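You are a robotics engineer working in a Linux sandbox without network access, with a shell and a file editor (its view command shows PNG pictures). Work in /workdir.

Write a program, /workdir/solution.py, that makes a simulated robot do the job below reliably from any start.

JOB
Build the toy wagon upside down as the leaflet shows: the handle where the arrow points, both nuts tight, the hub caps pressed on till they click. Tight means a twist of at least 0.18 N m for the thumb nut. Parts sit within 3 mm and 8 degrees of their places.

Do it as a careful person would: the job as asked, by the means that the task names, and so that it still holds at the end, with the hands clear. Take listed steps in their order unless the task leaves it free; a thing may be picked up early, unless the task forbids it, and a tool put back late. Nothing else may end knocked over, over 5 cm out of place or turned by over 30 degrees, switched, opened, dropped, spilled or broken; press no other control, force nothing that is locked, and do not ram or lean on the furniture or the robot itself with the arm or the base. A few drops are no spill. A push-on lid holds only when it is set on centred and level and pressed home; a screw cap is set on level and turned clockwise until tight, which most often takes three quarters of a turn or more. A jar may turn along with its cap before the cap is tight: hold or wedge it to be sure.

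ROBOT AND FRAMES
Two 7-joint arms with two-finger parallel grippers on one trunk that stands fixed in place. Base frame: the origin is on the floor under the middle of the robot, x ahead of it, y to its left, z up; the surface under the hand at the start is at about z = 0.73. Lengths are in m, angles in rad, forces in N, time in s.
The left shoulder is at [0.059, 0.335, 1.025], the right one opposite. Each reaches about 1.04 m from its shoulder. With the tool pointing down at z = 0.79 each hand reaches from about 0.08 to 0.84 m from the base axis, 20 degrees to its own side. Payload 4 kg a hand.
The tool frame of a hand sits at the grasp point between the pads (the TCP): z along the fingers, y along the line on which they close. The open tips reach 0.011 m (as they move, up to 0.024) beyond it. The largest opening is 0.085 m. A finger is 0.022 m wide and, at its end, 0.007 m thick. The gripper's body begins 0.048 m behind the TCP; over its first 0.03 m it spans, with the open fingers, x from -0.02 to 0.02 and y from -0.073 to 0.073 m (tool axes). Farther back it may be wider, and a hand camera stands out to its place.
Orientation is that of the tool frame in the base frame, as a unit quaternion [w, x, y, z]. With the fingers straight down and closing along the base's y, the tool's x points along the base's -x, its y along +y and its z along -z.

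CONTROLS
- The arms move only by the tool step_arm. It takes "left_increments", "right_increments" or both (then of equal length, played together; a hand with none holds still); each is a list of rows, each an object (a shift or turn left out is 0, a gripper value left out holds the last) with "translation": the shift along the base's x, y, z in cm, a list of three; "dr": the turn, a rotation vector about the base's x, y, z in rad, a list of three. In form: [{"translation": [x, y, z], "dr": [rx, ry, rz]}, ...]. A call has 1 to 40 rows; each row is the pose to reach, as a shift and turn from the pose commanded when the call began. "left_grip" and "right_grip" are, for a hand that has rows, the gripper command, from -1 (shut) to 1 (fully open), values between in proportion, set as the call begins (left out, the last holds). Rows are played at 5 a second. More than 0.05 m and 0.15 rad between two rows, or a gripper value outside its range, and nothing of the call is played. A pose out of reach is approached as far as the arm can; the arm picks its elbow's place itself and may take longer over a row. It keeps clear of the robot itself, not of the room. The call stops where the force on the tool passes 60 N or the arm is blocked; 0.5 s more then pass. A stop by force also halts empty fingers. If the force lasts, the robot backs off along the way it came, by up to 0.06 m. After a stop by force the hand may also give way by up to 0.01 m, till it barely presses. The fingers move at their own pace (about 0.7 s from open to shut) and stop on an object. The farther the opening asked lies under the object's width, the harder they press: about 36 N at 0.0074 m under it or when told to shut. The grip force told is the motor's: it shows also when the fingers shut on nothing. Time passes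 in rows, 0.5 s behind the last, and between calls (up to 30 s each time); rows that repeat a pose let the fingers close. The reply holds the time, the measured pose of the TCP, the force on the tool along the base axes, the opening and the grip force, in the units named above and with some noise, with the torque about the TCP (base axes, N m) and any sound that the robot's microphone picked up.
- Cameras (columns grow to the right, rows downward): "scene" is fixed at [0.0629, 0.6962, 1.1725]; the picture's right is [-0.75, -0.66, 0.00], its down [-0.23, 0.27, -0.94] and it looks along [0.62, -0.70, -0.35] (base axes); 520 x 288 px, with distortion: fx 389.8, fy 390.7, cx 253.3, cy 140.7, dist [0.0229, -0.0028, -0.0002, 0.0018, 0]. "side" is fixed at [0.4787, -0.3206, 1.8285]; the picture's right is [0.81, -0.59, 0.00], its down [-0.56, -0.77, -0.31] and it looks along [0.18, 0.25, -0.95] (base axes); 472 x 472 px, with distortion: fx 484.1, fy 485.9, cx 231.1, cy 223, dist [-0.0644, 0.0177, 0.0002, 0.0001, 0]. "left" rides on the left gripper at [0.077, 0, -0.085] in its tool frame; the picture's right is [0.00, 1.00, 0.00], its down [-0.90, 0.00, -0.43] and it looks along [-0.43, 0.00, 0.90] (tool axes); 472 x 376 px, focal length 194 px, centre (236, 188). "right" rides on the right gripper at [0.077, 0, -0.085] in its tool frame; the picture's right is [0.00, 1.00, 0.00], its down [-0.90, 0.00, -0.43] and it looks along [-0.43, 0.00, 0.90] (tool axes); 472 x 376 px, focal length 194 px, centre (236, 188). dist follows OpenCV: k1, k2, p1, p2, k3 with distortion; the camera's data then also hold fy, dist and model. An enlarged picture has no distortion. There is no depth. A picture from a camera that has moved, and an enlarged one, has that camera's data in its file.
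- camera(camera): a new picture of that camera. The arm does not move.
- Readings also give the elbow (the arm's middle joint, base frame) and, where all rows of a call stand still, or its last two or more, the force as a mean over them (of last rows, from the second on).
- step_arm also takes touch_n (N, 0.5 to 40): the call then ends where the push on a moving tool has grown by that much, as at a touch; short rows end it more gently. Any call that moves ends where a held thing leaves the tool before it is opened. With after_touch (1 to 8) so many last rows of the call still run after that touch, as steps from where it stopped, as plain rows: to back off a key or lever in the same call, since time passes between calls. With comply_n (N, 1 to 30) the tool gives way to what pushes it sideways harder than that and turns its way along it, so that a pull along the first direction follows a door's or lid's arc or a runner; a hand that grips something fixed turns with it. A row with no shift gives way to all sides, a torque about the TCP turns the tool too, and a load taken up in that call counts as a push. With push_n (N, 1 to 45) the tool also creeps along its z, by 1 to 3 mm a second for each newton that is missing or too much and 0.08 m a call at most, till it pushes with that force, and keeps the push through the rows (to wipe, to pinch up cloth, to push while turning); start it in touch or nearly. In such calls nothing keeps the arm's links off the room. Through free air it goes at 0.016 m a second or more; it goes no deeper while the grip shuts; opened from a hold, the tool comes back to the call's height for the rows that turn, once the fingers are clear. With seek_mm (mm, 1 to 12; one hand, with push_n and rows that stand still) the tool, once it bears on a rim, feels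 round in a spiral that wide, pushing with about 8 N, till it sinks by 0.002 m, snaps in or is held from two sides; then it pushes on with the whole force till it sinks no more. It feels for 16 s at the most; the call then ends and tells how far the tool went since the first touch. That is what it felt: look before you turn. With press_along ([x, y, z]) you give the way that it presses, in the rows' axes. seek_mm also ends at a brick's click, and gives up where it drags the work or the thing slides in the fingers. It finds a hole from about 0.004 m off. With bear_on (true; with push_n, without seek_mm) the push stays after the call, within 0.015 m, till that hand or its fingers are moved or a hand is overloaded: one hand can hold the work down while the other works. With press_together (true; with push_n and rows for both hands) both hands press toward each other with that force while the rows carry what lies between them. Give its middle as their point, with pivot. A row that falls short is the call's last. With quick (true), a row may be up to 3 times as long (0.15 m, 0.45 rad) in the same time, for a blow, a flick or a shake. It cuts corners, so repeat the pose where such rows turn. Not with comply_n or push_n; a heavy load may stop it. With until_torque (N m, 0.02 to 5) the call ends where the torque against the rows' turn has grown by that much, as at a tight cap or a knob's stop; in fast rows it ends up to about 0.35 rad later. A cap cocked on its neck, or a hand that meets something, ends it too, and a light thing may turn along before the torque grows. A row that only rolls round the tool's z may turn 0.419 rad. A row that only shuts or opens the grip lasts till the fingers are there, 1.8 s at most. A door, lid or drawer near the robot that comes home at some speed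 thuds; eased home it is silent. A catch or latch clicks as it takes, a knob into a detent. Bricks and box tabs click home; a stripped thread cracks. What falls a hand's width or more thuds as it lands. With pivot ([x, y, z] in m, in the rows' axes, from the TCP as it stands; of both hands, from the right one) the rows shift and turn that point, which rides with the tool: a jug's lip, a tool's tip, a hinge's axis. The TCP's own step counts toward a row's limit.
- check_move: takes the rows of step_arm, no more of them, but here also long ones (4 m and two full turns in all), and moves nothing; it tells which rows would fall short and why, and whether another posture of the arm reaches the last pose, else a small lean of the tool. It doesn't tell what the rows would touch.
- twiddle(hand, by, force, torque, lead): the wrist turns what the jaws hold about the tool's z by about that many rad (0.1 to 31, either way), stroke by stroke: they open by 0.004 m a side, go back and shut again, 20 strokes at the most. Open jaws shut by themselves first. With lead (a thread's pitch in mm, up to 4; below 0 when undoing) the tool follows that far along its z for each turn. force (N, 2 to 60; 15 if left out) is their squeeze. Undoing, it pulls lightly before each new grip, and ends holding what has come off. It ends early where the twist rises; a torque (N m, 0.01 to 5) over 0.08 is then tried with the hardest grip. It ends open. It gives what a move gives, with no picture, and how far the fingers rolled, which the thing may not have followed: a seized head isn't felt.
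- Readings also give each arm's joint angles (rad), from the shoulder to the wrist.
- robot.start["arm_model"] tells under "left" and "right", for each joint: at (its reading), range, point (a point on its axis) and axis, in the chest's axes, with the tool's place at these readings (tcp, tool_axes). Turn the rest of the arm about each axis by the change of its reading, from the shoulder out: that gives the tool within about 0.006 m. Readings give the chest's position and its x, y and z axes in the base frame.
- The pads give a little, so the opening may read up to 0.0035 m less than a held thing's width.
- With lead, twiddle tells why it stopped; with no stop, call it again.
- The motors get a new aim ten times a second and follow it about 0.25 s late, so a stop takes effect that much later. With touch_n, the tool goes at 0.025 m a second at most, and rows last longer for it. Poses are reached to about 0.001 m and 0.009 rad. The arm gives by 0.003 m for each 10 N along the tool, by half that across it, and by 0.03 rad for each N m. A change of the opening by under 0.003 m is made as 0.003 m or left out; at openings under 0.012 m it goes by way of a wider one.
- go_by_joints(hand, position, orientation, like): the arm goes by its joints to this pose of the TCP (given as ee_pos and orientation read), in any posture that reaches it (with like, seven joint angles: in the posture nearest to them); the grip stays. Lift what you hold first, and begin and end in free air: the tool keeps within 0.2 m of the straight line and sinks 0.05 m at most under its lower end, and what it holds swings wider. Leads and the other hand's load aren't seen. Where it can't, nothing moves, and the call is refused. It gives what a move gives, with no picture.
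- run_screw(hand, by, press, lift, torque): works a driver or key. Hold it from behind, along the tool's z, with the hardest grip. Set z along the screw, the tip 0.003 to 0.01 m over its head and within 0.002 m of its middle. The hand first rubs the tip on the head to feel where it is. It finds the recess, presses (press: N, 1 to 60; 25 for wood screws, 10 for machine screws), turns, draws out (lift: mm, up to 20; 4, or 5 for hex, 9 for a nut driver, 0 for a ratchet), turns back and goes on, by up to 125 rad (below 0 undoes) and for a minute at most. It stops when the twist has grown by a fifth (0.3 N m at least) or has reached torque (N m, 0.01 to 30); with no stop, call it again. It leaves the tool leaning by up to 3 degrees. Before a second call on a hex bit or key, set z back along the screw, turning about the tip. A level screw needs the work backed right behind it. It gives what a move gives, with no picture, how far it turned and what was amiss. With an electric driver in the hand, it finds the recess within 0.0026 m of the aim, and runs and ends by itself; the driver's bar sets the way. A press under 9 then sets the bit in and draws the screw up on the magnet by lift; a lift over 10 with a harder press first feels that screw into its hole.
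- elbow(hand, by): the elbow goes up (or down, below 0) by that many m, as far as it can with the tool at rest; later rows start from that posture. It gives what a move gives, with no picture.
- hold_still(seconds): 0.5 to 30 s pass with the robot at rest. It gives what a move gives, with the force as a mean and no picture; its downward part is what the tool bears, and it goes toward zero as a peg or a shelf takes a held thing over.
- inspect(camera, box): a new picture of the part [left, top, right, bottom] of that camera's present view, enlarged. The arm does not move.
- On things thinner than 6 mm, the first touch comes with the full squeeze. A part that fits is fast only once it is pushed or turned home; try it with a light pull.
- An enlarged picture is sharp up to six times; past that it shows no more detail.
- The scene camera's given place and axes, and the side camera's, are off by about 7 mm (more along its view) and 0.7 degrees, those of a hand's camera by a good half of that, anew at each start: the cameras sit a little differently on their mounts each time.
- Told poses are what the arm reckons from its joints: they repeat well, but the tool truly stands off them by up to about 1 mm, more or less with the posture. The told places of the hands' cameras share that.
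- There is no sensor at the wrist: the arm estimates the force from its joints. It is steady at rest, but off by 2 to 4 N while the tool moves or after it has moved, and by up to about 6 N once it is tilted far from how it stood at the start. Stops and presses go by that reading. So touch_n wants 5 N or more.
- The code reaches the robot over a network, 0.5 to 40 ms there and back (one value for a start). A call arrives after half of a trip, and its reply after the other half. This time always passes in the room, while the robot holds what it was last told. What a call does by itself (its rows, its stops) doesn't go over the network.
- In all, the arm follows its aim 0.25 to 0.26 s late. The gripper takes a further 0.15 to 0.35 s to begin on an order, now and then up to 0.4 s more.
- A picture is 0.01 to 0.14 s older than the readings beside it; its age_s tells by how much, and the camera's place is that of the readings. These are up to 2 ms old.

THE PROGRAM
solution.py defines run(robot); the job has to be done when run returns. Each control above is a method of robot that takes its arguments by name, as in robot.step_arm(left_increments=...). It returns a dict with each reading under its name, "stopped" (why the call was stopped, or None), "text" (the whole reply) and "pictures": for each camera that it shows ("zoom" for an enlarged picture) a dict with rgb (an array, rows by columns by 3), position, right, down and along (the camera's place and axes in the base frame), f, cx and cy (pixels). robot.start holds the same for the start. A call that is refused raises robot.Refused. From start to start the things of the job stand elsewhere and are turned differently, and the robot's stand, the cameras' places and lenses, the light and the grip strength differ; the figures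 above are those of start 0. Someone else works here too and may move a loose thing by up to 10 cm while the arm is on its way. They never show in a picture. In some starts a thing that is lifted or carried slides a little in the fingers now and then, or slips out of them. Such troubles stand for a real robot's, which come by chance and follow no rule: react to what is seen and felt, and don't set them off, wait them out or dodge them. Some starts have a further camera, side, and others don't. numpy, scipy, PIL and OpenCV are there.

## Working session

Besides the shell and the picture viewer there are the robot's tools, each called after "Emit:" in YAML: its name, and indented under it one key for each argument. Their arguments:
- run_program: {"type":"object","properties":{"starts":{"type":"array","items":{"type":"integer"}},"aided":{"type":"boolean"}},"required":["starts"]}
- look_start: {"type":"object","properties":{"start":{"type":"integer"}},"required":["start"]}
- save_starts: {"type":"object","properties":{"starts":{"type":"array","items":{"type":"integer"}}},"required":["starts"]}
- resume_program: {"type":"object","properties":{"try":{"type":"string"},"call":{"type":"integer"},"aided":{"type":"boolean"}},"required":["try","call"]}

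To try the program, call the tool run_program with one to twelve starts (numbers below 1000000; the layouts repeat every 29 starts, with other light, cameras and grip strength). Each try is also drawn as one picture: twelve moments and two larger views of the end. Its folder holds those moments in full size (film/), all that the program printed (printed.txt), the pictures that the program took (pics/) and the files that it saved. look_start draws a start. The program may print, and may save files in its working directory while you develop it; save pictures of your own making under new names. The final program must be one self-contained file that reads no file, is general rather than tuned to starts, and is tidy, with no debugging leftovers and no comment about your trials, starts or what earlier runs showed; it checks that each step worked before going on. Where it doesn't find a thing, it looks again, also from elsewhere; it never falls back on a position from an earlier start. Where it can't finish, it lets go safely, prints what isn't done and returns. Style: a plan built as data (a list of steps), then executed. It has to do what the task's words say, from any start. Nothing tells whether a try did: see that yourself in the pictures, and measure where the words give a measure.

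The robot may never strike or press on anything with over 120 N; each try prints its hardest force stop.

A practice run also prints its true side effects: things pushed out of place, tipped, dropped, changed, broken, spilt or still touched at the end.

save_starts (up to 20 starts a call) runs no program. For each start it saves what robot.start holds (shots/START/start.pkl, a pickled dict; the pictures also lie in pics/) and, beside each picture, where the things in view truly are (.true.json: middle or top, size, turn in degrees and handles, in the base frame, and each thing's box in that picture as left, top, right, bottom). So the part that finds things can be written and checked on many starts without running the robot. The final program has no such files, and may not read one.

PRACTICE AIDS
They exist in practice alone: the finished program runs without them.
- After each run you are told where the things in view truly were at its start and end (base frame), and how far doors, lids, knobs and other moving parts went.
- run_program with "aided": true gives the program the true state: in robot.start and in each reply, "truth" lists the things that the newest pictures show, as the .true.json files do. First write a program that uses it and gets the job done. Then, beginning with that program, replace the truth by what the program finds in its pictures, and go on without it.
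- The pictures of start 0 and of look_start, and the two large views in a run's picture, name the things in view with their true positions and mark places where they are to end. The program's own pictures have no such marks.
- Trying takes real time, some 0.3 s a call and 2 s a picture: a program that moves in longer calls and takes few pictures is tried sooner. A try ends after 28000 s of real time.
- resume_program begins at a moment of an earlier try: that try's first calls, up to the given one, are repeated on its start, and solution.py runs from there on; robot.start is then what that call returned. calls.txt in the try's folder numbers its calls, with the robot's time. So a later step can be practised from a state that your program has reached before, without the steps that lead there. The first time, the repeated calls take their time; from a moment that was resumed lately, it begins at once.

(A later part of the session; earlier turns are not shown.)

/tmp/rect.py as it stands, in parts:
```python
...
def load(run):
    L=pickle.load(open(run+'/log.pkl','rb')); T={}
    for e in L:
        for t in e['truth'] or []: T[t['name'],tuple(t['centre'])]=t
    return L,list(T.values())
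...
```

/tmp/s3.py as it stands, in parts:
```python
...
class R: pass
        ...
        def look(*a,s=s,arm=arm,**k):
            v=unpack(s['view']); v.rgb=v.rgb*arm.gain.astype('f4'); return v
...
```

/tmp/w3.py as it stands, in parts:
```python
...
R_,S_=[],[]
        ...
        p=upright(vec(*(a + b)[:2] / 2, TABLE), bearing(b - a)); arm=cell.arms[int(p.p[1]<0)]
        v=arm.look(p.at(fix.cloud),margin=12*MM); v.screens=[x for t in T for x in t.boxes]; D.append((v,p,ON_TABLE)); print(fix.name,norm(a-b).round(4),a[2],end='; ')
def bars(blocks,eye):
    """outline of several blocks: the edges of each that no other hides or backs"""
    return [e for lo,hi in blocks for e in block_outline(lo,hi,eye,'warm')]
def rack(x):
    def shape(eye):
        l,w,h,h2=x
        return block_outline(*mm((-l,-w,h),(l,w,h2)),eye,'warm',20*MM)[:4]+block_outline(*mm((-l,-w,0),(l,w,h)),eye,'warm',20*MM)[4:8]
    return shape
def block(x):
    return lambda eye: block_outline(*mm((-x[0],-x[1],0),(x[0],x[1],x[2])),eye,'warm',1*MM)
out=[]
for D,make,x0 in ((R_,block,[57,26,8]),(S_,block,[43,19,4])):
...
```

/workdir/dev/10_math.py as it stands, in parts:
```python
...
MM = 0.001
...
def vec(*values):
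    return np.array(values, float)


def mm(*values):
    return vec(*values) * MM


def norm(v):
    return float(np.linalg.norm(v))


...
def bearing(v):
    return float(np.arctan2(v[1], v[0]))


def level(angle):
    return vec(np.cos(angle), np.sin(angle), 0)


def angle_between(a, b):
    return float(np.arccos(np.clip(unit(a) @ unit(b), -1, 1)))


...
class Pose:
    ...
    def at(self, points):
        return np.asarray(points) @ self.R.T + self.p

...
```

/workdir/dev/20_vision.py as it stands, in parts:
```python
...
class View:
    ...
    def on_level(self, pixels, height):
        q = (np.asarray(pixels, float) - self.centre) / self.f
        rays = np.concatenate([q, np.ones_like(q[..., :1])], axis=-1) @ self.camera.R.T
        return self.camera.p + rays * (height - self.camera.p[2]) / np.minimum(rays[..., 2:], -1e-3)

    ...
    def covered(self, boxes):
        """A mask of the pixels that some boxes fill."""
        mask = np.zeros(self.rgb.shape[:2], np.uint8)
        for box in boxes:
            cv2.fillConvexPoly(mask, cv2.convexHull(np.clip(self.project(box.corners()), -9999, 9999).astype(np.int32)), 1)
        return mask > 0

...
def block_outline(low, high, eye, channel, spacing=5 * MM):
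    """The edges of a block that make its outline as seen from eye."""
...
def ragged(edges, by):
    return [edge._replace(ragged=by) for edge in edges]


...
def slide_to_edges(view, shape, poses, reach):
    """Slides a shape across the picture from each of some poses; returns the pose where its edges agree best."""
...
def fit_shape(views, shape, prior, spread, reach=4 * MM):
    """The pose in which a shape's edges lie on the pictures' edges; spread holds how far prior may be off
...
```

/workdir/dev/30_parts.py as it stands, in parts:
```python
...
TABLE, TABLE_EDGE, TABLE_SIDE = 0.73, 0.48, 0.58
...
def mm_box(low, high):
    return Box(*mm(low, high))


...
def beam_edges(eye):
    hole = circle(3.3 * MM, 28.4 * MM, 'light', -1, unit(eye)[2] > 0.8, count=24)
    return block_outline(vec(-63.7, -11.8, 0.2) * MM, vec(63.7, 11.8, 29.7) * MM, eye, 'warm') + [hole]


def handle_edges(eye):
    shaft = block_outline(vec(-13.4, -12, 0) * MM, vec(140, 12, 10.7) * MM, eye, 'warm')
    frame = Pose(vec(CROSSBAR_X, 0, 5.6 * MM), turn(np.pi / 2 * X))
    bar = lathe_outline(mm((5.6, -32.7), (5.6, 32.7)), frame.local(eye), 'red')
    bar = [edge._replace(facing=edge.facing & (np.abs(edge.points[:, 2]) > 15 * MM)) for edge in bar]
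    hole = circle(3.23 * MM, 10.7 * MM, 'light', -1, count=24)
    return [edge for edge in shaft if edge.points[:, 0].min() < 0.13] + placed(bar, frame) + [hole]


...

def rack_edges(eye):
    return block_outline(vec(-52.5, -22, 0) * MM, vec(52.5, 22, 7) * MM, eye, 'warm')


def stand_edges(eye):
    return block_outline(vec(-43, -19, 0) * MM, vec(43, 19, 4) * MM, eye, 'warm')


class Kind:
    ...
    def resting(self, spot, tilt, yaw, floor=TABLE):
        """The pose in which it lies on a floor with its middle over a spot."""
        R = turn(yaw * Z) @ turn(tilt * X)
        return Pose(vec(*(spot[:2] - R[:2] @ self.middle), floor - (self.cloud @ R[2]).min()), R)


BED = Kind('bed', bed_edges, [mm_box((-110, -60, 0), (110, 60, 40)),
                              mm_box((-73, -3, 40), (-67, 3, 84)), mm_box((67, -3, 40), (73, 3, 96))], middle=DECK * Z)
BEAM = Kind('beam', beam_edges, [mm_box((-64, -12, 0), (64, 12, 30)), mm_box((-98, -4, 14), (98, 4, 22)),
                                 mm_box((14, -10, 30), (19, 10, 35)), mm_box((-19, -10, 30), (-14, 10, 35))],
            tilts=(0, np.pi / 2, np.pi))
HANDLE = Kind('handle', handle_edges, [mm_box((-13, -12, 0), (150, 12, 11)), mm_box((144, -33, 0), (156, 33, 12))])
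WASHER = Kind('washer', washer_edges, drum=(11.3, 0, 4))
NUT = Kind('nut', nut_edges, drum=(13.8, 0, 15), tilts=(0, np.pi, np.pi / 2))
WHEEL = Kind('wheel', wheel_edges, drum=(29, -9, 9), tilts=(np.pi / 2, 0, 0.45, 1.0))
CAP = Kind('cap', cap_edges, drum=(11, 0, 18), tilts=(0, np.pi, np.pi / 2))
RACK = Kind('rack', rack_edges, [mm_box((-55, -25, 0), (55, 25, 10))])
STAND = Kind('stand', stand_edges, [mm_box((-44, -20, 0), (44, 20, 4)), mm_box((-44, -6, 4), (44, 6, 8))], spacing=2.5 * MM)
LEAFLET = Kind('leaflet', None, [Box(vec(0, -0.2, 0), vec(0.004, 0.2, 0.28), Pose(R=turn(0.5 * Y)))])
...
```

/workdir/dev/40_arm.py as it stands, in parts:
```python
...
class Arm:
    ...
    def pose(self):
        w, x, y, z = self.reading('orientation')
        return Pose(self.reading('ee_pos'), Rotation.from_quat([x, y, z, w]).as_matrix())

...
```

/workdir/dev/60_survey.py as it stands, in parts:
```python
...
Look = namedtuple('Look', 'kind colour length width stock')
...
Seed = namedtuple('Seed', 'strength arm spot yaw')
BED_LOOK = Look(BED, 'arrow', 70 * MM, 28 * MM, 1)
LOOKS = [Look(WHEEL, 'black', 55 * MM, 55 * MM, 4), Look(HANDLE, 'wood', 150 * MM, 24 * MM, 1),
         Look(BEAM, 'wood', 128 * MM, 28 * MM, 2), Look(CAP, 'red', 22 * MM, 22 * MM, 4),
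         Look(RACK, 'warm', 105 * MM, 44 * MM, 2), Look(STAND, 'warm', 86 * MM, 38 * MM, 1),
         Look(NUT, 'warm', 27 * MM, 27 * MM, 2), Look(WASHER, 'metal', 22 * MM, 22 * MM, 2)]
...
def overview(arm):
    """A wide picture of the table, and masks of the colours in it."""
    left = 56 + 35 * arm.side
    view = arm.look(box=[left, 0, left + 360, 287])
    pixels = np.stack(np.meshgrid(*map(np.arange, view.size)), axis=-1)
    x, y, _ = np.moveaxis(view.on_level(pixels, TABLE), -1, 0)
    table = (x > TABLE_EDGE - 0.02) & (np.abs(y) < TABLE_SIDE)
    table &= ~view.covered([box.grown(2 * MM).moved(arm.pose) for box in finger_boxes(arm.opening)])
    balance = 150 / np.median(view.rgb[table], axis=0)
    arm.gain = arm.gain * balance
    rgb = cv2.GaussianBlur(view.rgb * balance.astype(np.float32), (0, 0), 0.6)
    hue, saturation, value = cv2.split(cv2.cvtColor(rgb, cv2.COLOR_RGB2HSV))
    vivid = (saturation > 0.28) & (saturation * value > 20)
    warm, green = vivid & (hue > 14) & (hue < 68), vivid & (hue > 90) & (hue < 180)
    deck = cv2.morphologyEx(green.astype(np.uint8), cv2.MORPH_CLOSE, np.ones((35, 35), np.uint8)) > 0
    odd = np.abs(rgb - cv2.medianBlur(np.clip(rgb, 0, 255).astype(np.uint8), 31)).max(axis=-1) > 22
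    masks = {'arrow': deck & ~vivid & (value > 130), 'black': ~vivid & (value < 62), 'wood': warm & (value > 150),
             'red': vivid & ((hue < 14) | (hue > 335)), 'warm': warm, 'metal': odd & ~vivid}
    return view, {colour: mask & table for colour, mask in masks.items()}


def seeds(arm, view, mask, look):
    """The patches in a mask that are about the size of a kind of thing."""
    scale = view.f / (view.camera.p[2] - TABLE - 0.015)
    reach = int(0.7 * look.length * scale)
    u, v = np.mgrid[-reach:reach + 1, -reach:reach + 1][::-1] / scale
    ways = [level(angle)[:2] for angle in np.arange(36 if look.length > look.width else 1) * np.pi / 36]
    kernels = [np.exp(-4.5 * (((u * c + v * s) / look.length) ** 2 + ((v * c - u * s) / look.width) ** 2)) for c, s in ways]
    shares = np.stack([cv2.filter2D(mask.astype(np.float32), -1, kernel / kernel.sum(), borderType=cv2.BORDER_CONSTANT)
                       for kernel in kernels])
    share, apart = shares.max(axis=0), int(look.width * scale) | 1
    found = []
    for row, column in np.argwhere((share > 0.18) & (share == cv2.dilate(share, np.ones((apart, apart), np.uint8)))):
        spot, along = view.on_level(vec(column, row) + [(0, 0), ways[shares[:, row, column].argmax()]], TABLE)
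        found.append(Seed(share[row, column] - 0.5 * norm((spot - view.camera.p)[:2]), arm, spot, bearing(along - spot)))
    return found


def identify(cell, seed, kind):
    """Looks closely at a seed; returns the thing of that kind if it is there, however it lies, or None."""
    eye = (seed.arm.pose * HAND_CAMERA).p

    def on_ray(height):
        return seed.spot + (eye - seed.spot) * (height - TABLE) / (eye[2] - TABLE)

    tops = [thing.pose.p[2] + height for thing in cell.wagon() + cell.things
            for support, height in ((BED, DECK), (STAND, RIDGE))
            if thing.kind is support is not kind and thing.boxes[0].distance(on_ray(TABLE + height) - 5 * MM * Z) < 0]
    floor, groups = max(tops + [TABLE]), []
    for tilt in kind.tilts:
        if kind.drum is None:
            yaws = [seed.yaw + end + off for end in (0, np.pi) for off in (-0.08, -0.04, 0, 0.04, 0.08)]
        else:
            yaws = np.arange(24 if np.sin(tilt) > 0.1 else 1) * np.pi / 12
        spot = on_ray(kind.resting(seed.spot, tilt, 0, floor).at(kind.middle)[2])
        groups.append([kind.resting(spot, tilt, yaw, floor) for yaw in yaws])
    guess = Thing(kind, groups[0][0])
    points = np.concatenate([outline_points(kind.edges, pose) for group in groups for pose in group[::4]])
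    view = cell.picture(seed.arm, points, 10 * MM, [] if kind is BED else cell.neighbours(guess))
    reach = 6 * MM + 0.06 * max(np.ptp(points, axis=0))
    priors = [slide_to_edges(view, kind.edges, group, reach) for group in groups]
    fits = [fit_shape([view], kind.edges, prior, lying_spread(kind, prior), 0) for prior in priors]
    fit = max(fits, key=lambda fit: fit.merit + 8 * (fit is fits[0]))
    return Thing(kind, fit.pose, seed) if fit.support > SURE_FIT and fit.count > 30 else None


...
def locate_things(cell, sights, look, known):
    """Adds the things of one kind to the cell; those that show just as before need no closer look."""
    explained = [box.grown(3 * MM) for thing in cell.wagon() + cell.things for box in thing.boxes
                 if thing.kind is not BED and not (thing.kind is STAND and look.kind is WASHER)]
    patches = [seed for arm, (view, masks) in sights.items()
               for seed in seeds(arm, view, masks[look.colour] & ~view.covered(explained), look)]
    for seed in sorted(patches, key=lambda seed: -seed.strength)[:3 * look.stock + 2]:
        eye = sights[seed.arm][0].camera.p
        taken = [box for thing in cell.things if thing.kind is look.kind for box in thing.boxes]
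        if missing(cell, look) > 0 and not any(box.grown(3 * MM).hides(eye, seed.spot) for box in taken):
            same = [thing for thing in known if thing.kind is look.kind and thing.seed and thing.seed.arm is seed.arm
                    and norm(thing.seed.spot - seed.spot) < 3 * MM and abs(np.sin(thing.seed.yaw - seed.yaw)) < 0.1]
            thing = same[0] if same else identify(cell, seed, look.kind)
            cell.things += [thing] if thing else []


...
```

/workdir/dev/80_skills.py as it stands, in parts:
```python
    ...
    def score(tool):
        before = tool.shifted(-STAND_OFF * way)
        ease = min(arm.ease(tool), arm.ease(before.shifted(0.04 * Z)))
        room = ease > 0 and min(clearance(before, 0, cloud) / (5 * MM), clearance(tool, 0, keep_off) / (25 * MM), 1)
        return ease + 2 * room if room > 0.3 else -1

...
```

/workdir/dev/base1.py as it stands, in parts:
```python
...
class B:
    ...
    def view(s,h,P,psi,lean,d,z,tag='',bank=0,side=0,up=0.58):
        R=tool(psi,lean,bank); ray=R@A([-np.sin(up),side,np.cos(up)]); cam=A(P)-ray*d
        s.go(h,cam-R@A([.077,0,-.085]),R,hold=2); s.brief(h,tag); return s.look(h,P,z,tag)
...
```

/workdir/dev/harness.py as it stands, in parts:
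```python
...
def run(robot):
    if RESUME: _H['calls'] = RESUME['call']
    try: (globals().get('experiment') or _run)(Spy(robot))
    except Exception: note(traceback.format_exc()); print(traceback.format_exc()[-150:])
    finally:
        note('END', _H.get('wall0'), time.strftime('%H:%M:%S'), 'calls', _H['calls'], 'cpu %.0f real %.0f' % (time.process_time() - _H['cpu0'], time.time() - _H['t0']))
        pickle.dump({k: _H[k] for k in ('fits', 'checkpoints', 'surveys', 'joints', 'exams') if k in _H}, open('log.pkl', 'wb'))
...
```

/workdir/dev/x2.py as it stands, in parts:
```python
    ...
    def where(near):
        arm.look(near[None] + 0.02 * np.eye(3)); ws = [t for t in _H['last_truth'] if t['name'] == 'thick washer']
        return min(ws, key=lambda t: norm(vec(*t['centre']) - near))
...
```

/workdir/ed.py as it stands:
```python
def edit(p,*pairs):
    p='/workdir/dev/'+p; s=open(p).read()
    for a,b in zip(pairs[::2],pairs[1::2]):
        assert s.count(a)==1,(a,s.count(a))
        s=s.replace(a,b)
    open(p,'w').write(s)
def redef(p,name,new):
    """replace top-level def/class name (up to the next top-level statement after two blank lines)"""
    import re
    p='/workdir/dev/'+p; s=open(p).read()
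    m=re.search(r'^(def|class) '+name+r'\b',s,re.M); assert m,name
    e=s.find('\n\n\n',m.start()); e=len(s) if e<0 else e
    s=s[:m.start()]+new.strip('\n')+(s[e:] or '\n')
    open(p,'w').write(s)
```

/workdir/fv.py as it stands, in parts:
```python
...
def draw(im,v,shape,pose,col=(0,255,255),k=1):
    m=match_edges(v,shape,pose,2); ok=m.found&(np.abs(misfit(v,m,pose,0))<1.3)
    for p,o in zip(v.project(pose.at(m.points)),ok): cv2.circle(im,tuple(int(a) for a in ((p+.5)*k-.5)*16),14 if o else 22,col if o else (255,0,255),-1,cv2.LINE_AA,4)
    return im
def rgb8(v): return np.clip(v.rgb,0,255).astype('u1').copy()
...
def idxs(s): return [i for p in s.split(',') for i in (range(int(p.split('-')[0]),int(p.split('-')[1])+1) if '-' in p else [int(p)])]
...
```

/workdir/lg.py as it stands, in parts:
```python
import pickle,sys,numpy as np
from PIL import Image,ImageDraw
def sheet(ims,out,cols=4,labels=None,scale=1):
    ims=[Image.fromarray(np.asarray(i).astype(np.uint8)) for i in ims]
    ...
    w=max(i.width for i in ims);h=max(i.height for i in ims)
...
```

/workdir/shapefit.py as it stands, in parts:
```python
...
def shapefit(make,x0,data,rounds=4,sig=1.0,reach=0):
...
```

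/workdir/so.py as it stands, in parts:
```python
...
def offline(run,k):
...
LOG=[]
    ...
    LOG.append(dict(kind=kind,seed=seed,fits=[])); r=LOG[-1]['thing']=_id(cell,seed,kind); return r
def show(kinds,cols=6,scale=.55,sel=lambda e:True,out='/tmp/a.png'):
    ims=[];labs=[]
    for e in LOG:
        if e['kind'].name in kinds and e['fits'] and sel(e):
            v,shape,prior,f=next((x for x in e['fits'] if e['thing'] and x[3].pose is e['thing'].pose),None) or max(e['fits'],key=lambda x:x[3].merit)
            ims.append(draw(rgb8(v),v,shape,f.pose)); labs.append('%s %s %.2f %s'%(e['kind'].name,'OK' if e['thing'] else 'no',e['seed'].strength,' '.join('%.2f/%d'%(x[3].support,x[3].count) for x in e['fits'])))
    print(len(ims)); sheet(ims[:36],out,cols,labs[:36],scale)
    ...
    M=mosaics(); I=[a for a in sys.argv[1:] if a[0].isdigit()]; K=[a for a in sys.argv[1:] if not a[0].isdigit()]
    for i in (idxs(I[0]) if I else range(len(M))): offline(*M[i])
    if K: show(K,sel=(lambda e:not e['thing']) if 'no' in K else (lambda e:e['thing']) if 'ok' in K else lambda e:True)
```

View /tmp/a.png

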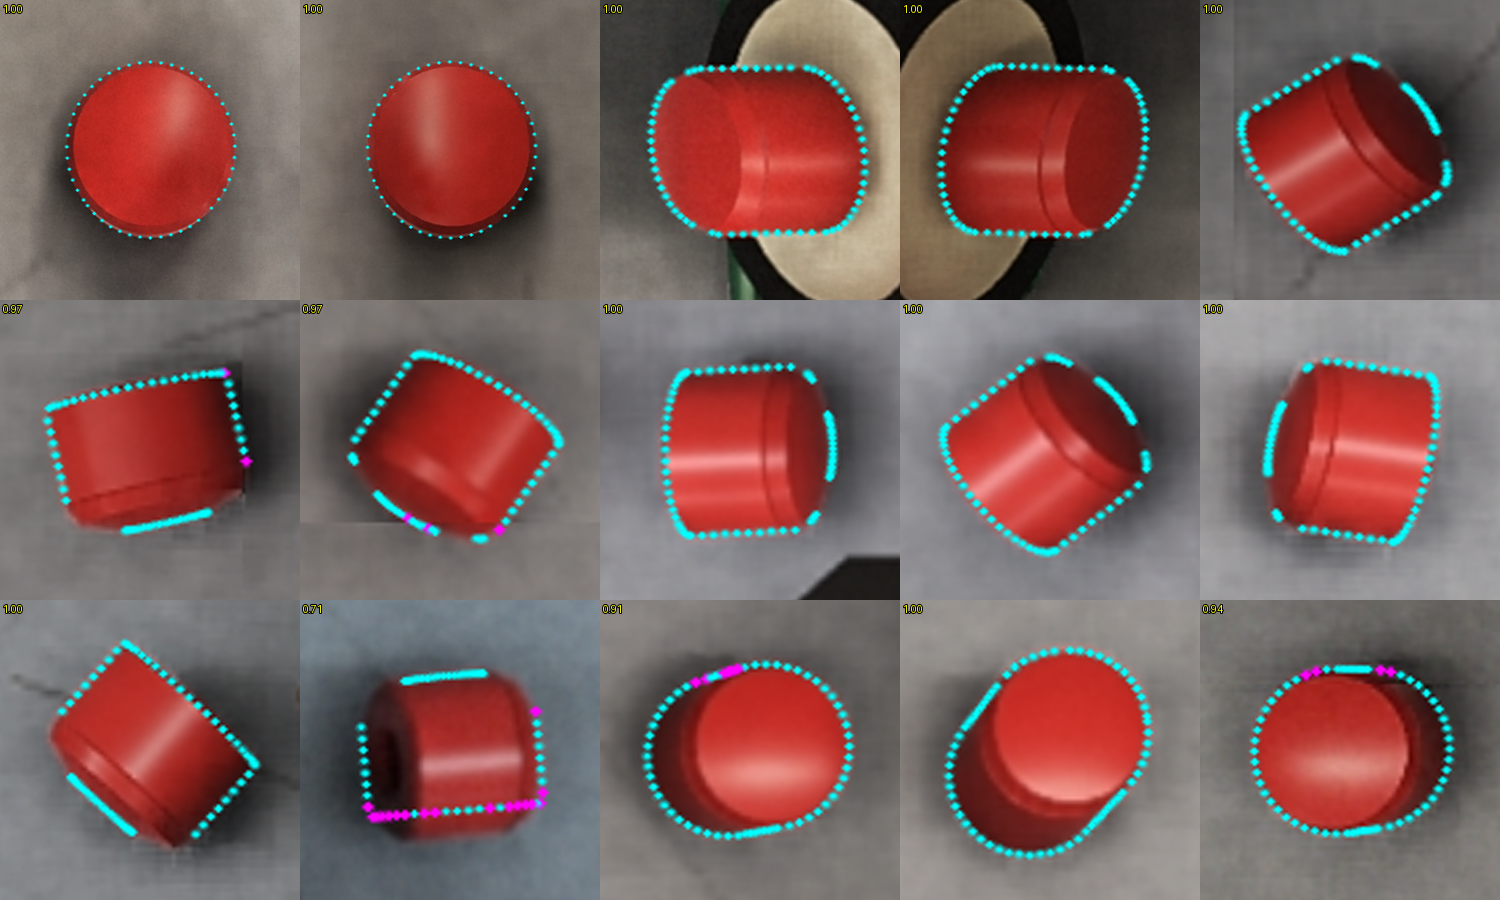

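```bash
cd /workdir && sed -i 's/norm(a-b).round(4)/round(norm(a-b),4)/; s/eye,.warm.,1\*MM)/eye,"warm",.1*MM)/' /tmp/w3.py && python /tmp/w3.py && echo DONE
```

```text
rack 0.0662 0.764; rack 0.066 0.764; stand 0.05 0.738; rack 0.0664 0.764; rack 0.0661 0.764; stand 0.05 0.738; rack 0.0661 0.764; rack 0.0664 0.764; stand 0.0504 0.738; rack 0.0655 0.764; rack 0.0668 0.764; stand 0.0496 0.738; rack 0.0662 0.764; rack 0.0658 0.764; stand 0.0493 0.738; rack 0.0654 0.764; rack 0.0661 0.764; stand 0.0491 0.738; rack 0.0653 0.764; rack 0.0662 0.764; stand 0.05 0.738; 0 support [0.59 0.62 0.71 0.88] [57. 26.  8.]
1 support [0.5  0.63 0.76 0.88] [57.07 25.79  8.98]
2 support [0.47 0.64 0.77 0.87] [57.11 25.71  9.35]
3 support [0.46 0.64 0.77 0.88] [57.16 25.67  9.52]
4 support [0.46 0.63 0.76 0.86] [57.2  25.66  9.59]
5 support [0.46 0.63 0.75 0.86] [57.23 25.65  9.6 ]
final [57.25 25.66  9.6 ] +- [0.05 0.07 0.35]
[0.68 0.64 0.99 0.85 0.84 0.46 0.84 0.86 0.65 0.63 0.66 0.81 0.79 0.71]
0 support [0.58 0.6  0.65 0.68] [43. 19.  4.]
1 support [0.61 0.62 0.69 0.7 ] [43.4  19.23  2.78]
2 support [0.59 0.61 0.67 0.7 ] [43.8  19.3   2.49]
3 support [0.67 0.7  0.87 0.91] [44.21 19.3   2.5 ]
4 support [0.85 0.86 0.9  0.91] [44.5  19.32  2.42]
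5 support [0.85 0.86 0.89 0.92] [44.57 19.3   2.5 ]
final [44.57 19.29  2.53] +- [0.03 0.06 0.18]
[0.85 0.87 0.86 0.91 0.92 0.89 0.92]
DONE
```

View /tmp/a.png

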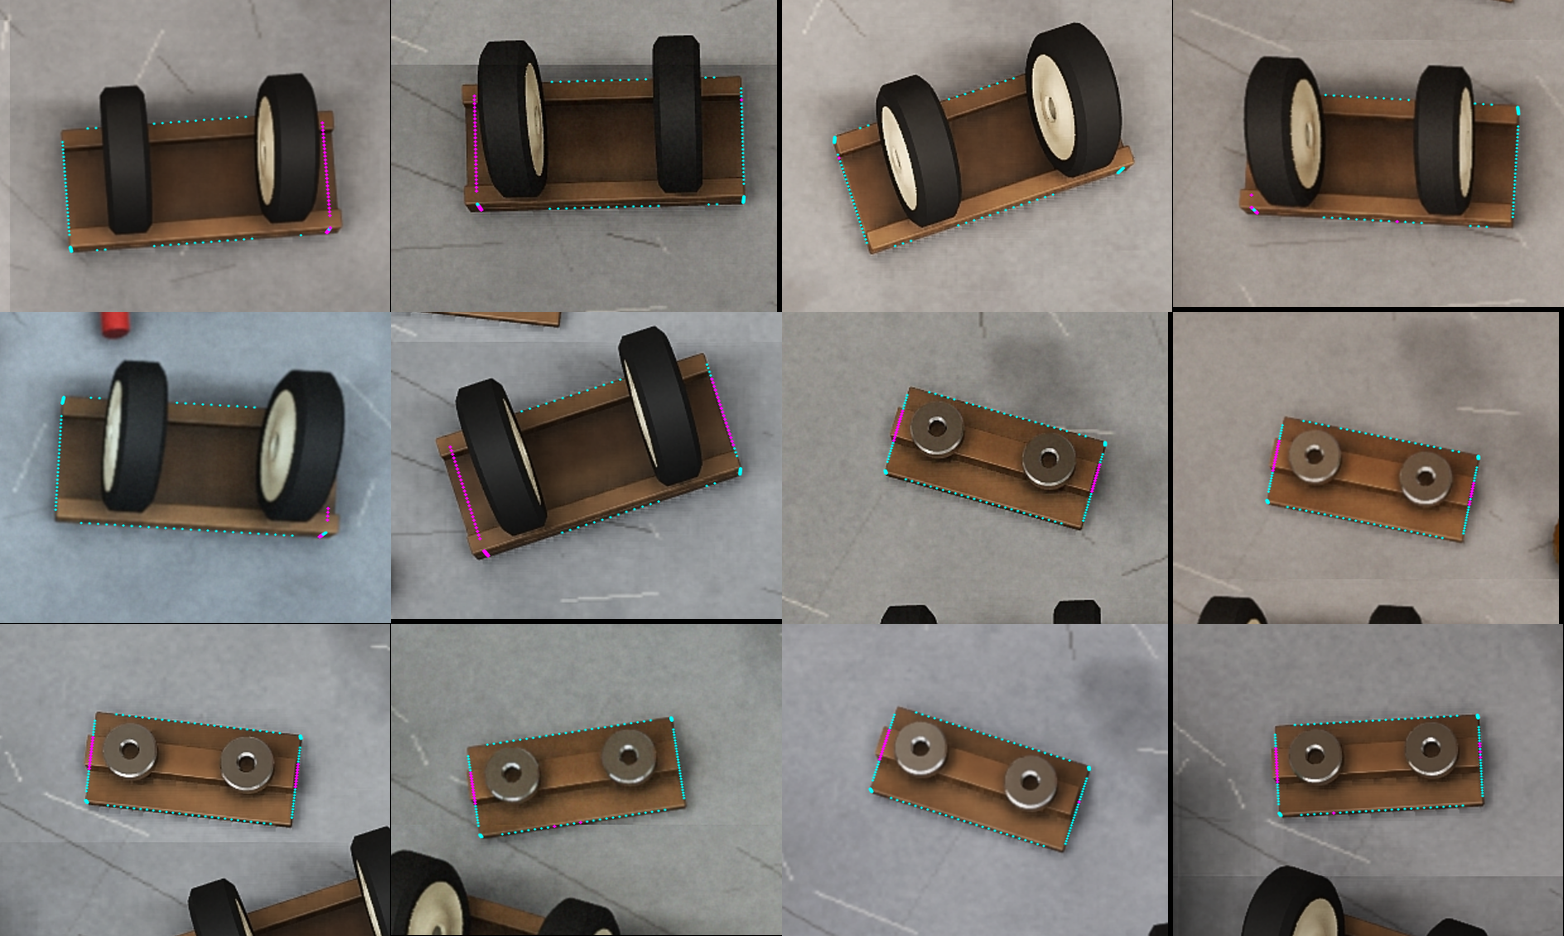

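```bash
cd /workdir && python - <<'EOF'
s=open('/tmp/w3.py').read()
s=s[:s.index('def bars')]+'''
def rack(x):
    def shape(eye):
        l,w,h,h2=x
        return block_outline(*mm((-l,-w,0),(l,w,h2)),eye,'warm',.1*MM)[:4]+block_outline(*mm((-l,-w+5,0),(l,w-5,h)),eye,'warm',.1*MM)[4:8]
    return shape
x,poses,sup=shapefit(rack,[59.5,25.7,4,10],R_,6,sig=3,reach=3*MM); print(np.round(sup,2))
'''
exec(s)
EOF
```

```text
rack 0.0662 0.764; rack 0.066 0.764; stand 0.05 0.738; rack 0.0664 0.764; rack 0.0661 0.764; stand 0.05 0.738; rack 0.0661 0.764; rack 0.0664 0.764; stand 0.0504 0.738; rack 0.0655 0.764; rack 0.0668 0.764; stand 0.0496 0.738; rack 0.0662 0.764; rack 0.0658 0.764; stand 0.0493 0.738; rack 0.0654 0.764; rack 0.0661 0.764; stand 0.0491 0.738; rack 0.0653 0.764; rack 0.0662 0.764; stand 0.05 0.738; 0 support [0.66 0.83 0.95 0.99] [59.5 25.7  4.  10. ]
1 support [0.91 0.97 0.98 0.99] [59.95 25.57  3.23 10.04]
2 support [0.91 0.96 0.98 0.99] [60.04 25.53  2.78 10.21]
3 support [0.91 0.96 0.98 0.99] [60.07 25.51  2.58 10.26]
4 support [0.91 0.96 0.98 0.98] [60.08 25.51  2.53 10.26]
5 support [0.91 0.96 0.98 0.98] [60.08 25.51  2.49 10.25]
final [60.09 25.52  2.45 10.25] +- [0.32 0.19 2.15 0.93]
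[0.99 0.98 0.98 0.98 0.97 0.98 0.98 0.91 0.98 0.96 0.98 0.98 0.97 0.98]
```

```bash
cd /workdir && python - <<'EOF'
from ed import *
redef('30_parts.py','rack_edges','''
def rack_edges(eye):
    sides = block_outline(*mm((-60, -25.5, 0), (60, 25.5, 10.3)), eye, 'warm')[:4]
    return ragged(sides + block_outline(*mm((-60, -20, 0), (60, 20, 3)), eye, 'warm', 3 * MM)[4:8], 0.3 * MM)
''')
redef('30_parts.py','stand_edges','''
def stand_edges(eye):
    return ragged(block_outline(*mm((-44.6, -19.3, 0), (44.6, 19.3, 2.5)), eye, 'warm', 3 * MM)[:8], 0.3 * MM)
''')
edit('30_parts.py',"mm_box((-55, -25, 0), (55, 25, 10))","mm_box((-60, -26, 0), (60, 26, 11))",
"mm_box((-44, -20, 0), (44, 20, 4)), mm_box((-44, -6, 4), (44, 6, 8))","mm_box((-45, -20, 0), (45, 20, 4)), mm_box((-45, -6, 4), (45, 6, 8))",
"block_outline(vec(-63.7, -11.8, 0.2) * MM, vec(63.7, 11.8, 29.7) * MM, eye","block_outline(*mm((-63.7, -11.8, 0.2), (63.7, 11.8, 29.7)), eye",
"block_outline(vec(-13.4, -12, 0) * MM, vec(140, 12, 10.7) * MM, eye","block_outline(*mm((-13.4, -12, 0), (140, 12, 10.7)), eye")
edit('60_survey.py',"105 * MM, 44 * MM","120 * MM, 52 * MM","86 * MM, 38 * MM","90 * MM, 39 * MM",
'''    for tilt in kind.tilts:
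        if kind.drum is None:
            yaws = [seed.yaw + end + off for end in (0, np.pi) for off in (-0.08, -0.04, 0, 0.04, 0.08)]
        else:
            yaws = np.arange(24 if np.sin(tilt) > 0.1 else 1) * np.pi / 12
        spot = on_ray(kind.resting(seed.spot, tilt, 0, floor).at(kind.middle)[2])
        groups.append([kind.resting(spot, tilt, yaw, floor) for yaw in yaws])
''','''    for tilt in kind.tilts:
        if kind.drum is None:
            fans = [seed.yaw + end + np.arange(-3, 4) * 0.04 for end in (0, np.pi)]
        else:
            fans = np.arange(36).reshape(6, 6) * np.pi / 18 if np.sin(tilt) > 0.1 else [[0.0]]
        spot = on_ray(kind.resting(seed.spot, tilt, 0, floor).at(kind.middle)[2])
        groups += [[kind.resting(spot, tilt, yaw, floor) for yaw in fan] for fan in fans]
''',"group[::4]","group[::6]","8 * (fit is fits[0])","8 * (abs(fit.pose.z[2] - np.cos(kind.tilts[0])) < 0.1)")
EOF
python so.py no wheel rack stand beam nut cap washer handle
```

```text
023_start29 0 15s pics 31 MISSING {'washer': 2} bed 1.3 leaflet[992  30] wheel 0.9 wheel 0.5 wheel 1.4 wheel 0.8 handle 2.0 beam 0.4 beam 0.9 cap 0.8 cap 1.4 cap 0.9 cap 1.2 rack[726 271] rack[ 747 -252] stand[ 860 -247] nut 1.2 nut 0.6
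023_start32 0 17s pics 34 MISSING {'beam': 1, 'rack': 1, 'washer': 2} bed 0.9 leaflet[968   0] wheel 0.3 wheel 0.1 wheel 1.4 wheel 1.0 handle 0.7 beam 0.6 cap 0.5 cap 1.0 cap 0.2 cap 1.1 rack[715 224] stand[ 840 -233] nut 100.9 t90/0 nut 1.4
023_start35 0 18s pics 33 MISSING {'rack': 2, 'washer': 2} bed 1.3 leaflet[940 -30] wheel 0.8 wheel 1.3 wheel 0.7 wheel 1.4 handle 1.7 beam 0.2 beam 1.6 t180/0 cap 0.6 cap 1.5 cap 1.4 cap 0.8 stand[ 820 -192] nut 0.2 nut 0.8
023_start35 1 22s pics 40 MISSING {'wheel': 1, 'beam': 2, 'rack': 1, 'washer': 2} bed 1.2 leaflet[940 -30] wheel 1.2 wheel 1.6 wheel 1.3 handle 1.4 cap 0.4 cap 1.2 cap 1.3 cap 0.6 rack[703 201] stand[ 820 -192] nut 0.4 nut 0.8
023_start36 0 17s pics 32 MISSING {'rack': 2, 'washer': 2} bed 1.0 leaflet[968 -90] wheel 2.0 wheel 1.4 wheel 0.3 wheel 0.9 handle 0.5 beam 0.5 beam 1.7 cap 0.4 t90/0 cap 0.3 cap 1.4 cap 1.3 stand[ 811 -183] nut 1.5 nut 1.5
023_start41 0 16s pics 31 MISSING {'washer': 2} bed 0.7 leaflet[952  30] wheel 0.7 wheel 2.1 wheel 0.3 wheel 2.1 handle 0.6 beam 0.7 beam 1.1 cap 0.8 cap 1.3 cap 1.1 cap 1.8 rack[716 292] rack[ 744 -256] stand[ 861 -199] nut 1.1 nut 1.8
023_start41 1 15s pics 28 MISSING {'beam': 1, 'cap': 1, 'washer': 1} bed 0.7 leaflet[952  30] wheel 0.8 wheel 2.3 wheel 0.5 wheel 2.1 handle 0.8 beam 1.6 cap 2.0 cap 0.8 cap 1.2 rack[716 292] rack[ 745 -256] stand[ 861 -199] nut 1.3 nut 1.8 washer 2.4
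023_start44 0 17s pics 32 MISSING {'rack': 1, 'washer': 2} bed 0.3 leaflet[960 120] wheel 1.5 wheel 0.4 wheel 0.6 wheel 0.4 handle 0.5 beam 0.1 beam 0.8 cap 0.7 cap 0.5 cap 0.8 cap 1.0 rack[728 248] stand[ 834 -178] nut 0.4 nut 0.3
023_start44 1 17s pics 32 MISSING {'rack': 1, 'washer': 2} bed 0.7 leaflet[960 120] wheel 0.6 wheel 1.0 wheel 1.5 wheel 0.6 handle 0.7 beam 1.0 beam 12.7 t180/0 cap 0.4 cap 1.2 cap 0.6 cap 1.3 rack[728 248] stand[ 833 -178] nut 1.3 nut 0.8
023_start46 0 18s pics 34 MISSING {'rack': 1, 'washer': 2} bed 0.6 leaflet[920   0] wheel 1.9 wheel 1.5 wheel 1.3 wheel 1.0 handle 1.9 beam 0.8 beam 1.6 cap 1.1 cap 0.7 cap 1.2 cap 1.3 rack[ 734 -206] stand[ 828 -142] nut 0.6 nut 0.5
141
```

```bash
cd /workdir && python - <<'EOF'
s=open('so.py').read()
s=s.replace("    for i in (idxs(I[0]) if I else range(len(M))): offline(*M[i])\n","""    import multiprocessing as mp
    def job(i):
        del LOG[:]; offline(*M[i]); sys.stdout.flush(); return [(e['kind'].name,bool(e['thing']),e['thing'] and round(angle_between(e['thing'].pose.z,Z),1),M[i],tile(e)) for e in LOG if e['fits']]
    cv2.setNumThreads(1)
    with mp.Pool(2) as P: out=sum(P.map(job,idxs(I[0]) if I else range(len(M)),1),[])
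    pickle.dump(out,open('/tmp/tiles.pkl','wb'))
""").replace("""    if K: show(K,sel=(lambda e:not e['thing']) if 'no' in K else (lambda e:e['thing']) if 'ok' in K else lambda e:True)\n""","")
i=s.index('def show(');j=s.index('#MAIN')
s=s[:i]+'''def tile(e):
    v,shape,prior,f=next((x for x in e['fits'] if e['thing'] and x[3].pose is e['thing'].pose),None) or max(e['fits'],key=lambda x:x[3].merit)
    return draw(rgb8(v),v,shape,f.pose),'%s s%.2f %.2f/%d t%.1f'%('OK' if e['thing'] else 'no',e['seed'].strength,f.support,f.count,angle_between(f.pose.z,Z)),f.support
'''+s[j:]
open('so.py','w').write(s)
open('tv.py','w').write('''"""tv.py 'expr on kind,ok,tilt,run,k,sup' [cols] [scale]"""
import pickle,sys
from lg import sheet
T=[(im,'%s:%d %s %s'%(run[-2:],k,kind,lab)) for kind,ok,tilt,(run,k),(im,lab,sup) in pickle.load(open('/tmp/tiles.pkl','rb')) if eval(sys.argv[1])]
print(len(T)); T=T[:30]; sheet([t[0] for t in T],'/tmp/a.png',int(sys.argv[2]) if len(sys.argv)>2 else 6,[t[1] for t in T],float(sys.argv[3]) if len(sys.argv)>3 else .55)
''')
EOF
OMP_NUM_THREADS=1 python so.py >/dev/null; python tv.py "(not ok and kind in ('rack','beam','wheel') and sup>.42) or (ok and kind!='wheel' and tilt>1 and (kind!='cap' or k==0))"
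```

```text
9
```

```bash
cd /workdir && python tv.py "(not ok and kind in ('rack','beam','wheel') and sup>.25 and not (kind=='rack' and sup<.33)) or (ok and kind!='wheel' and tilt>1 and (kind!='cap' or k==0))"
```

```text
23
```

View /tmp/a.png

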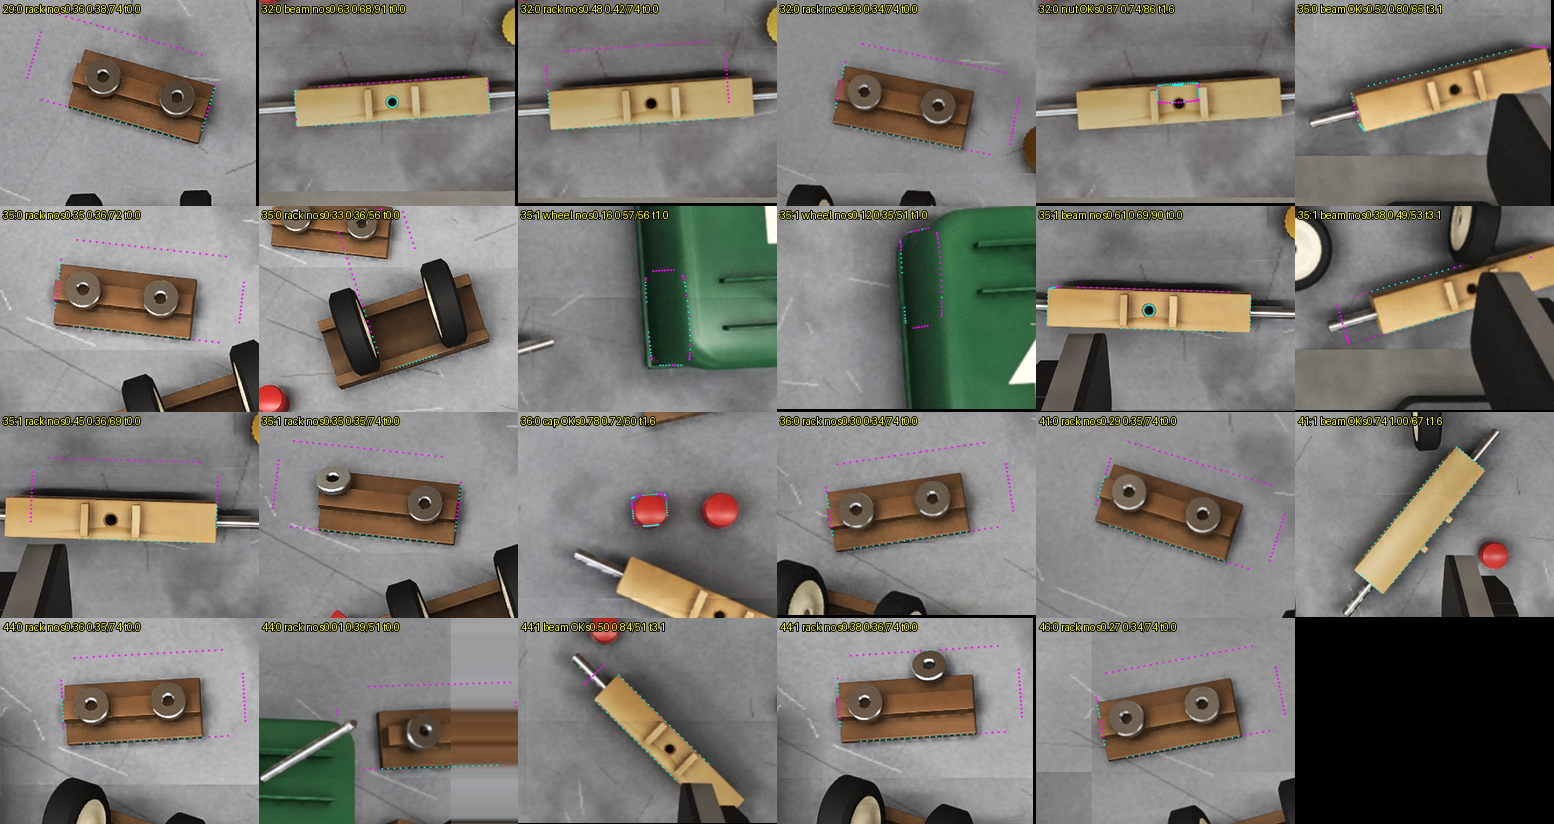

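```bash
cd /workdir && python - <<'EOF'
from ed import *
edit('60_survey.py',
"    return view, {colour: mask & table for colour, mask in masks.items()}","    return view, {colour: np.where(mask, 1, -1) * table for colour, mask in masks.items()}",
'"""A wide picture of the table, and masks of the colours in it."""','"""A wide picture of the table, and for each colour a mask: 1 where it shows, -1 where not, 0 off the table."""',
"masks[look.colour] & ~view.covered(explained)","masks[look.colour] * ~view.covered(explained)",
"Look(BEAM, 'wood', 128 * MM, 28 * MM, 2)","Look(BEAM, 'wood', 132 * MM, 27 * MM, 2)",
"Look(HANDLE, 'wood', 150 * MM, 24 * MM, 1)","Look(HANDLE, 'wood', 156 * MM, 25 * MM, 1)",
"    priors = [slide_to_edges(view, kind.edges, group, reach) for group in groups]\n    fits = [fit_shape([view], kind.edges, prior,",
"""
    def shape(eye):
        \"\"\"A block shows best by its lit top face.\"\"\"
        overhead = kind.middle + np.where(np.abs(eye) == np.abs(eye).max(), eye, 0)
        return ragged(kind.edges(overhead if kind.drum is None and kind is not BED else eye), 0.3 * MM * (kind is not BED))

    priors = [slide_to_edges(view, shape, group, reach) for group in groups]
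    fits = [fit_shape([view], shape, prior,""")
redef('60_survey.py','seeds','''
def seeds(arm, view, mask, look):
    """The patches in a mask that fill the outline of a kind of thing, and not the band round it."""
    scale = view.f / (view.camera.p[2] - TABLE - 0.015)
    reach = int((0.55 * look.length + 0.012) * scale)
    u, v = np.mgrid[-reach:reach + 1, -reach:reach + 1][::-1] / scale
    ways = [level(angle)[:2] for angle in np.arange(36 if look.length > look.width else 1) * np.pi / 36]
    scores = []
    for c, s in ways:
        box = np.maximum(np.abs(u * c + v * s) - look.length / 2, np.abs(v * c - u * s) - look.width / 2)
        out = box if len(ways) > 1 else np.hypot(u, v) - look.width / 2
        inside, band = out < 0, (out > 0) & (out < 9 * MM)
        kernel = (inside / inside.sum() - band / band.sum()) / 2
        scores.append(cv2.filter2D(mask.astype(np.float32), -1, kernel, borderType=cv2.BORDER_CONSTANT))
    best, apart = cv2.GaussianBlur(np.max(scores, axis=0), (0, 0), 1), int(look.width * scale) | 1
    found = []
    for row, column in np.argwhere((best > 0.25) & (best == cv2.dilate(best, np.ones((apart, apart), np.uint8)))):
        way = ways[np.argmax([score[row, column] for score in scores])]
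        spot, along = view.on_level(vec(column, row) + [(0, 0), way], TABLE)
        found.append(Seed(best[row, column] - 0.5 * norm((spot - view.camera.p)[:2]), arm, spot, bearing(along - spot)))
    return found
''')
edit('20_vision.py',"edge._replace(ragged=by)","edge._replace(ragged=edge.ragged + by)")
edit('30_parts.py',"tilts=(0, np.pi / 2, np.pi))\nHANDLE","tilts=(0, np.pi / 2))\nHANDLE","drum=(13.8, 0, 15), tilts=(0, np.pi, np.pi / 2))","drum=(13.8, 0, 15), tilts=(0, np.pi / 2))",
"    return ragged(sides + block_outline(*mm((-60, -20, 0), (60, 20, 3)), eye, 'warm', 3 * MM)[4:8], 0.3 * MM)","    return sides + block_outline(*mm((-60, -20, 0), (60, 20, 3)), eye, 'warm', 3 * MM)[4:8]",
"ragged(block_outline(*mm((-44.6, -19.3, 0), (44.6, 19.3, 2.5)), eye, 'warm', 3 * MM)[:8], 0.3 * MM)","block_outline(*mm((-44.6, -19.3, 0), (44.6, 19.3, 2.5)), eye, 'warm', 3 * MM)")
EOF
OMP_NUM_THREADS=1 python so.py | sort; python tv.py "(not ok and sup>.45) or (ok and sup<.85)"
```

```text
023_start29 0 17s pics 34 MISSING {'stand': 1, 'washer': 2} bed 1.3 leaflet[992  30] wheel 1.6 wheel 1.3 wheel 0.7 wheel 1.2 handle 1.9 beam 1.0 beam 0.4 cap 0.9 cap 1.4 cap 0.9 cap 1.2 rack[726 271] rack[ 747 -252] nut 1.2 nut 0.7
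023_start32 0 17s pics 39 MISSING {'handle': 1, 'rack': 1, 'stand': 1, 'washer': 2} bed 0.9 leaflet[968   0] wheel 0.4 wheel 0.3 wheel 1.1 wheel 0.8 beam 1.3 beam 0.6 cap 0.5 cap 1.0 cap 1.1 cap 0.2 rack[713 224] nut 1.4 nut 1.5
023_start35 0 16s pics 28 MISSING {'washer': 2} bed 1.3 leaflet[940 -30] wheel 1.2 wheel 1.7 wheel 0.7 wheel 1.3 handle 2.1 beam 0.2 beam 1.5 cap 1.5 cap 0.6 cap 1.6 cap 0.8 rack[ 736 -249] rack[701 202] stand[ 819 -192] nut 0.2 nut 0.8
023_start35 1 15s pics 31 MISSING {'wheel': 1, 'stand': 1, 'washer': 2} bed 1.3 leaflet[940 -30] wheel 1.5 wheel 3.1 wheel 1.3 handle 1.7 beam 0.6 beam 0.9 cap 1.2 cap 0.4 cap 1.3 cap 1.2 t0/88 rack[703 201] rack[ 736 -248] nut 0.4 nut 0.8
023_start36 0 17s pics 36 MISSING {'stand': 1, 'washer': 2} bed 1.0 leaflet[968 -90] wheel 2.3 wheel 0.6 wheel 1.6 wheel 1.3 handle 0.4 beam 0.5 beam 1.8 cap 0.6 cap 1.4 cap 0.3 cap 1.3 rack[728 216] rack[ 721 -162] nut 1.5 nut 1.5
023_start41 0 17s pics 34 MISSING {'stand': 1, 'washer': 2} bed 0.7 leaflet[952  30] wheel 0.9 wheel 0.2 wheel 2.3 wheel 2.6 handle 0.8 beam 0.7 beam 1.2 cap 0.8 cap 1.8 cap 1.1 cap 1.3 rack[715 292] rack[ 744 -256] nut 1.1 nut 1.8
023_start41 1 18s pics 35 MISSING {'beam': 1, 'cap': 1, 'washer': 1} bed 0.7 leaflet[952  30] wheel 0.8 wheel 2.6 wheel 0.4 wheel 2.6 handle 0.9 beam 2.0 cap 0.8 cap 2.0 cap 1.2 rack[715 292] rack[ 744 -256] stand[ 860 -199] nut 1.3 nut 1.8 washer 2.5
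023_start44 0 16s pics 34 MISSING {'stand': 1, 'washer': 2} bed 0.3 leaflet[960 120] wheel 1.8 wheel 0.3 wheel 0.7 wheel 0.9 handle 0.3 beam 0.1 beam 0.8 cap 0.7 cap 0.5 cap 0.9 cap 1.0 rack[728 248] rack[ 728 -185] nut 0.4 nut 0.3
023_start44 1 16s pics 33 MISSING {'stand': 1, 'washer': 1} bed 0.7 leaflet[960 120] wheel 1.9 wheel 0.4 wheel 1.0 wheel 1.1 handle 0.5 beam 1.0 beam 0.9 cap 0.4 cap 0.7 cap 1.2 cap 1.3 rack[728 248] rack[ 728 -185] nut 1.3 nut 0.8 washer 0.7 t0/170
023_start46 0 16s pics 33 MISSING {'beam': 1, 'washer': 2} bed 0.6 leaflet[920   0] wheel 2.2 wheel 1.6 wheel 1.7 wheel 1.2 handle 1.8 beam 0.7 cap 0.6 cap 1.0 cap 1.3 cap 1.2 rack[ 733 -206] rack[732 198] stand[ 827 -143] nut 0.5 nut 0.6
48
```

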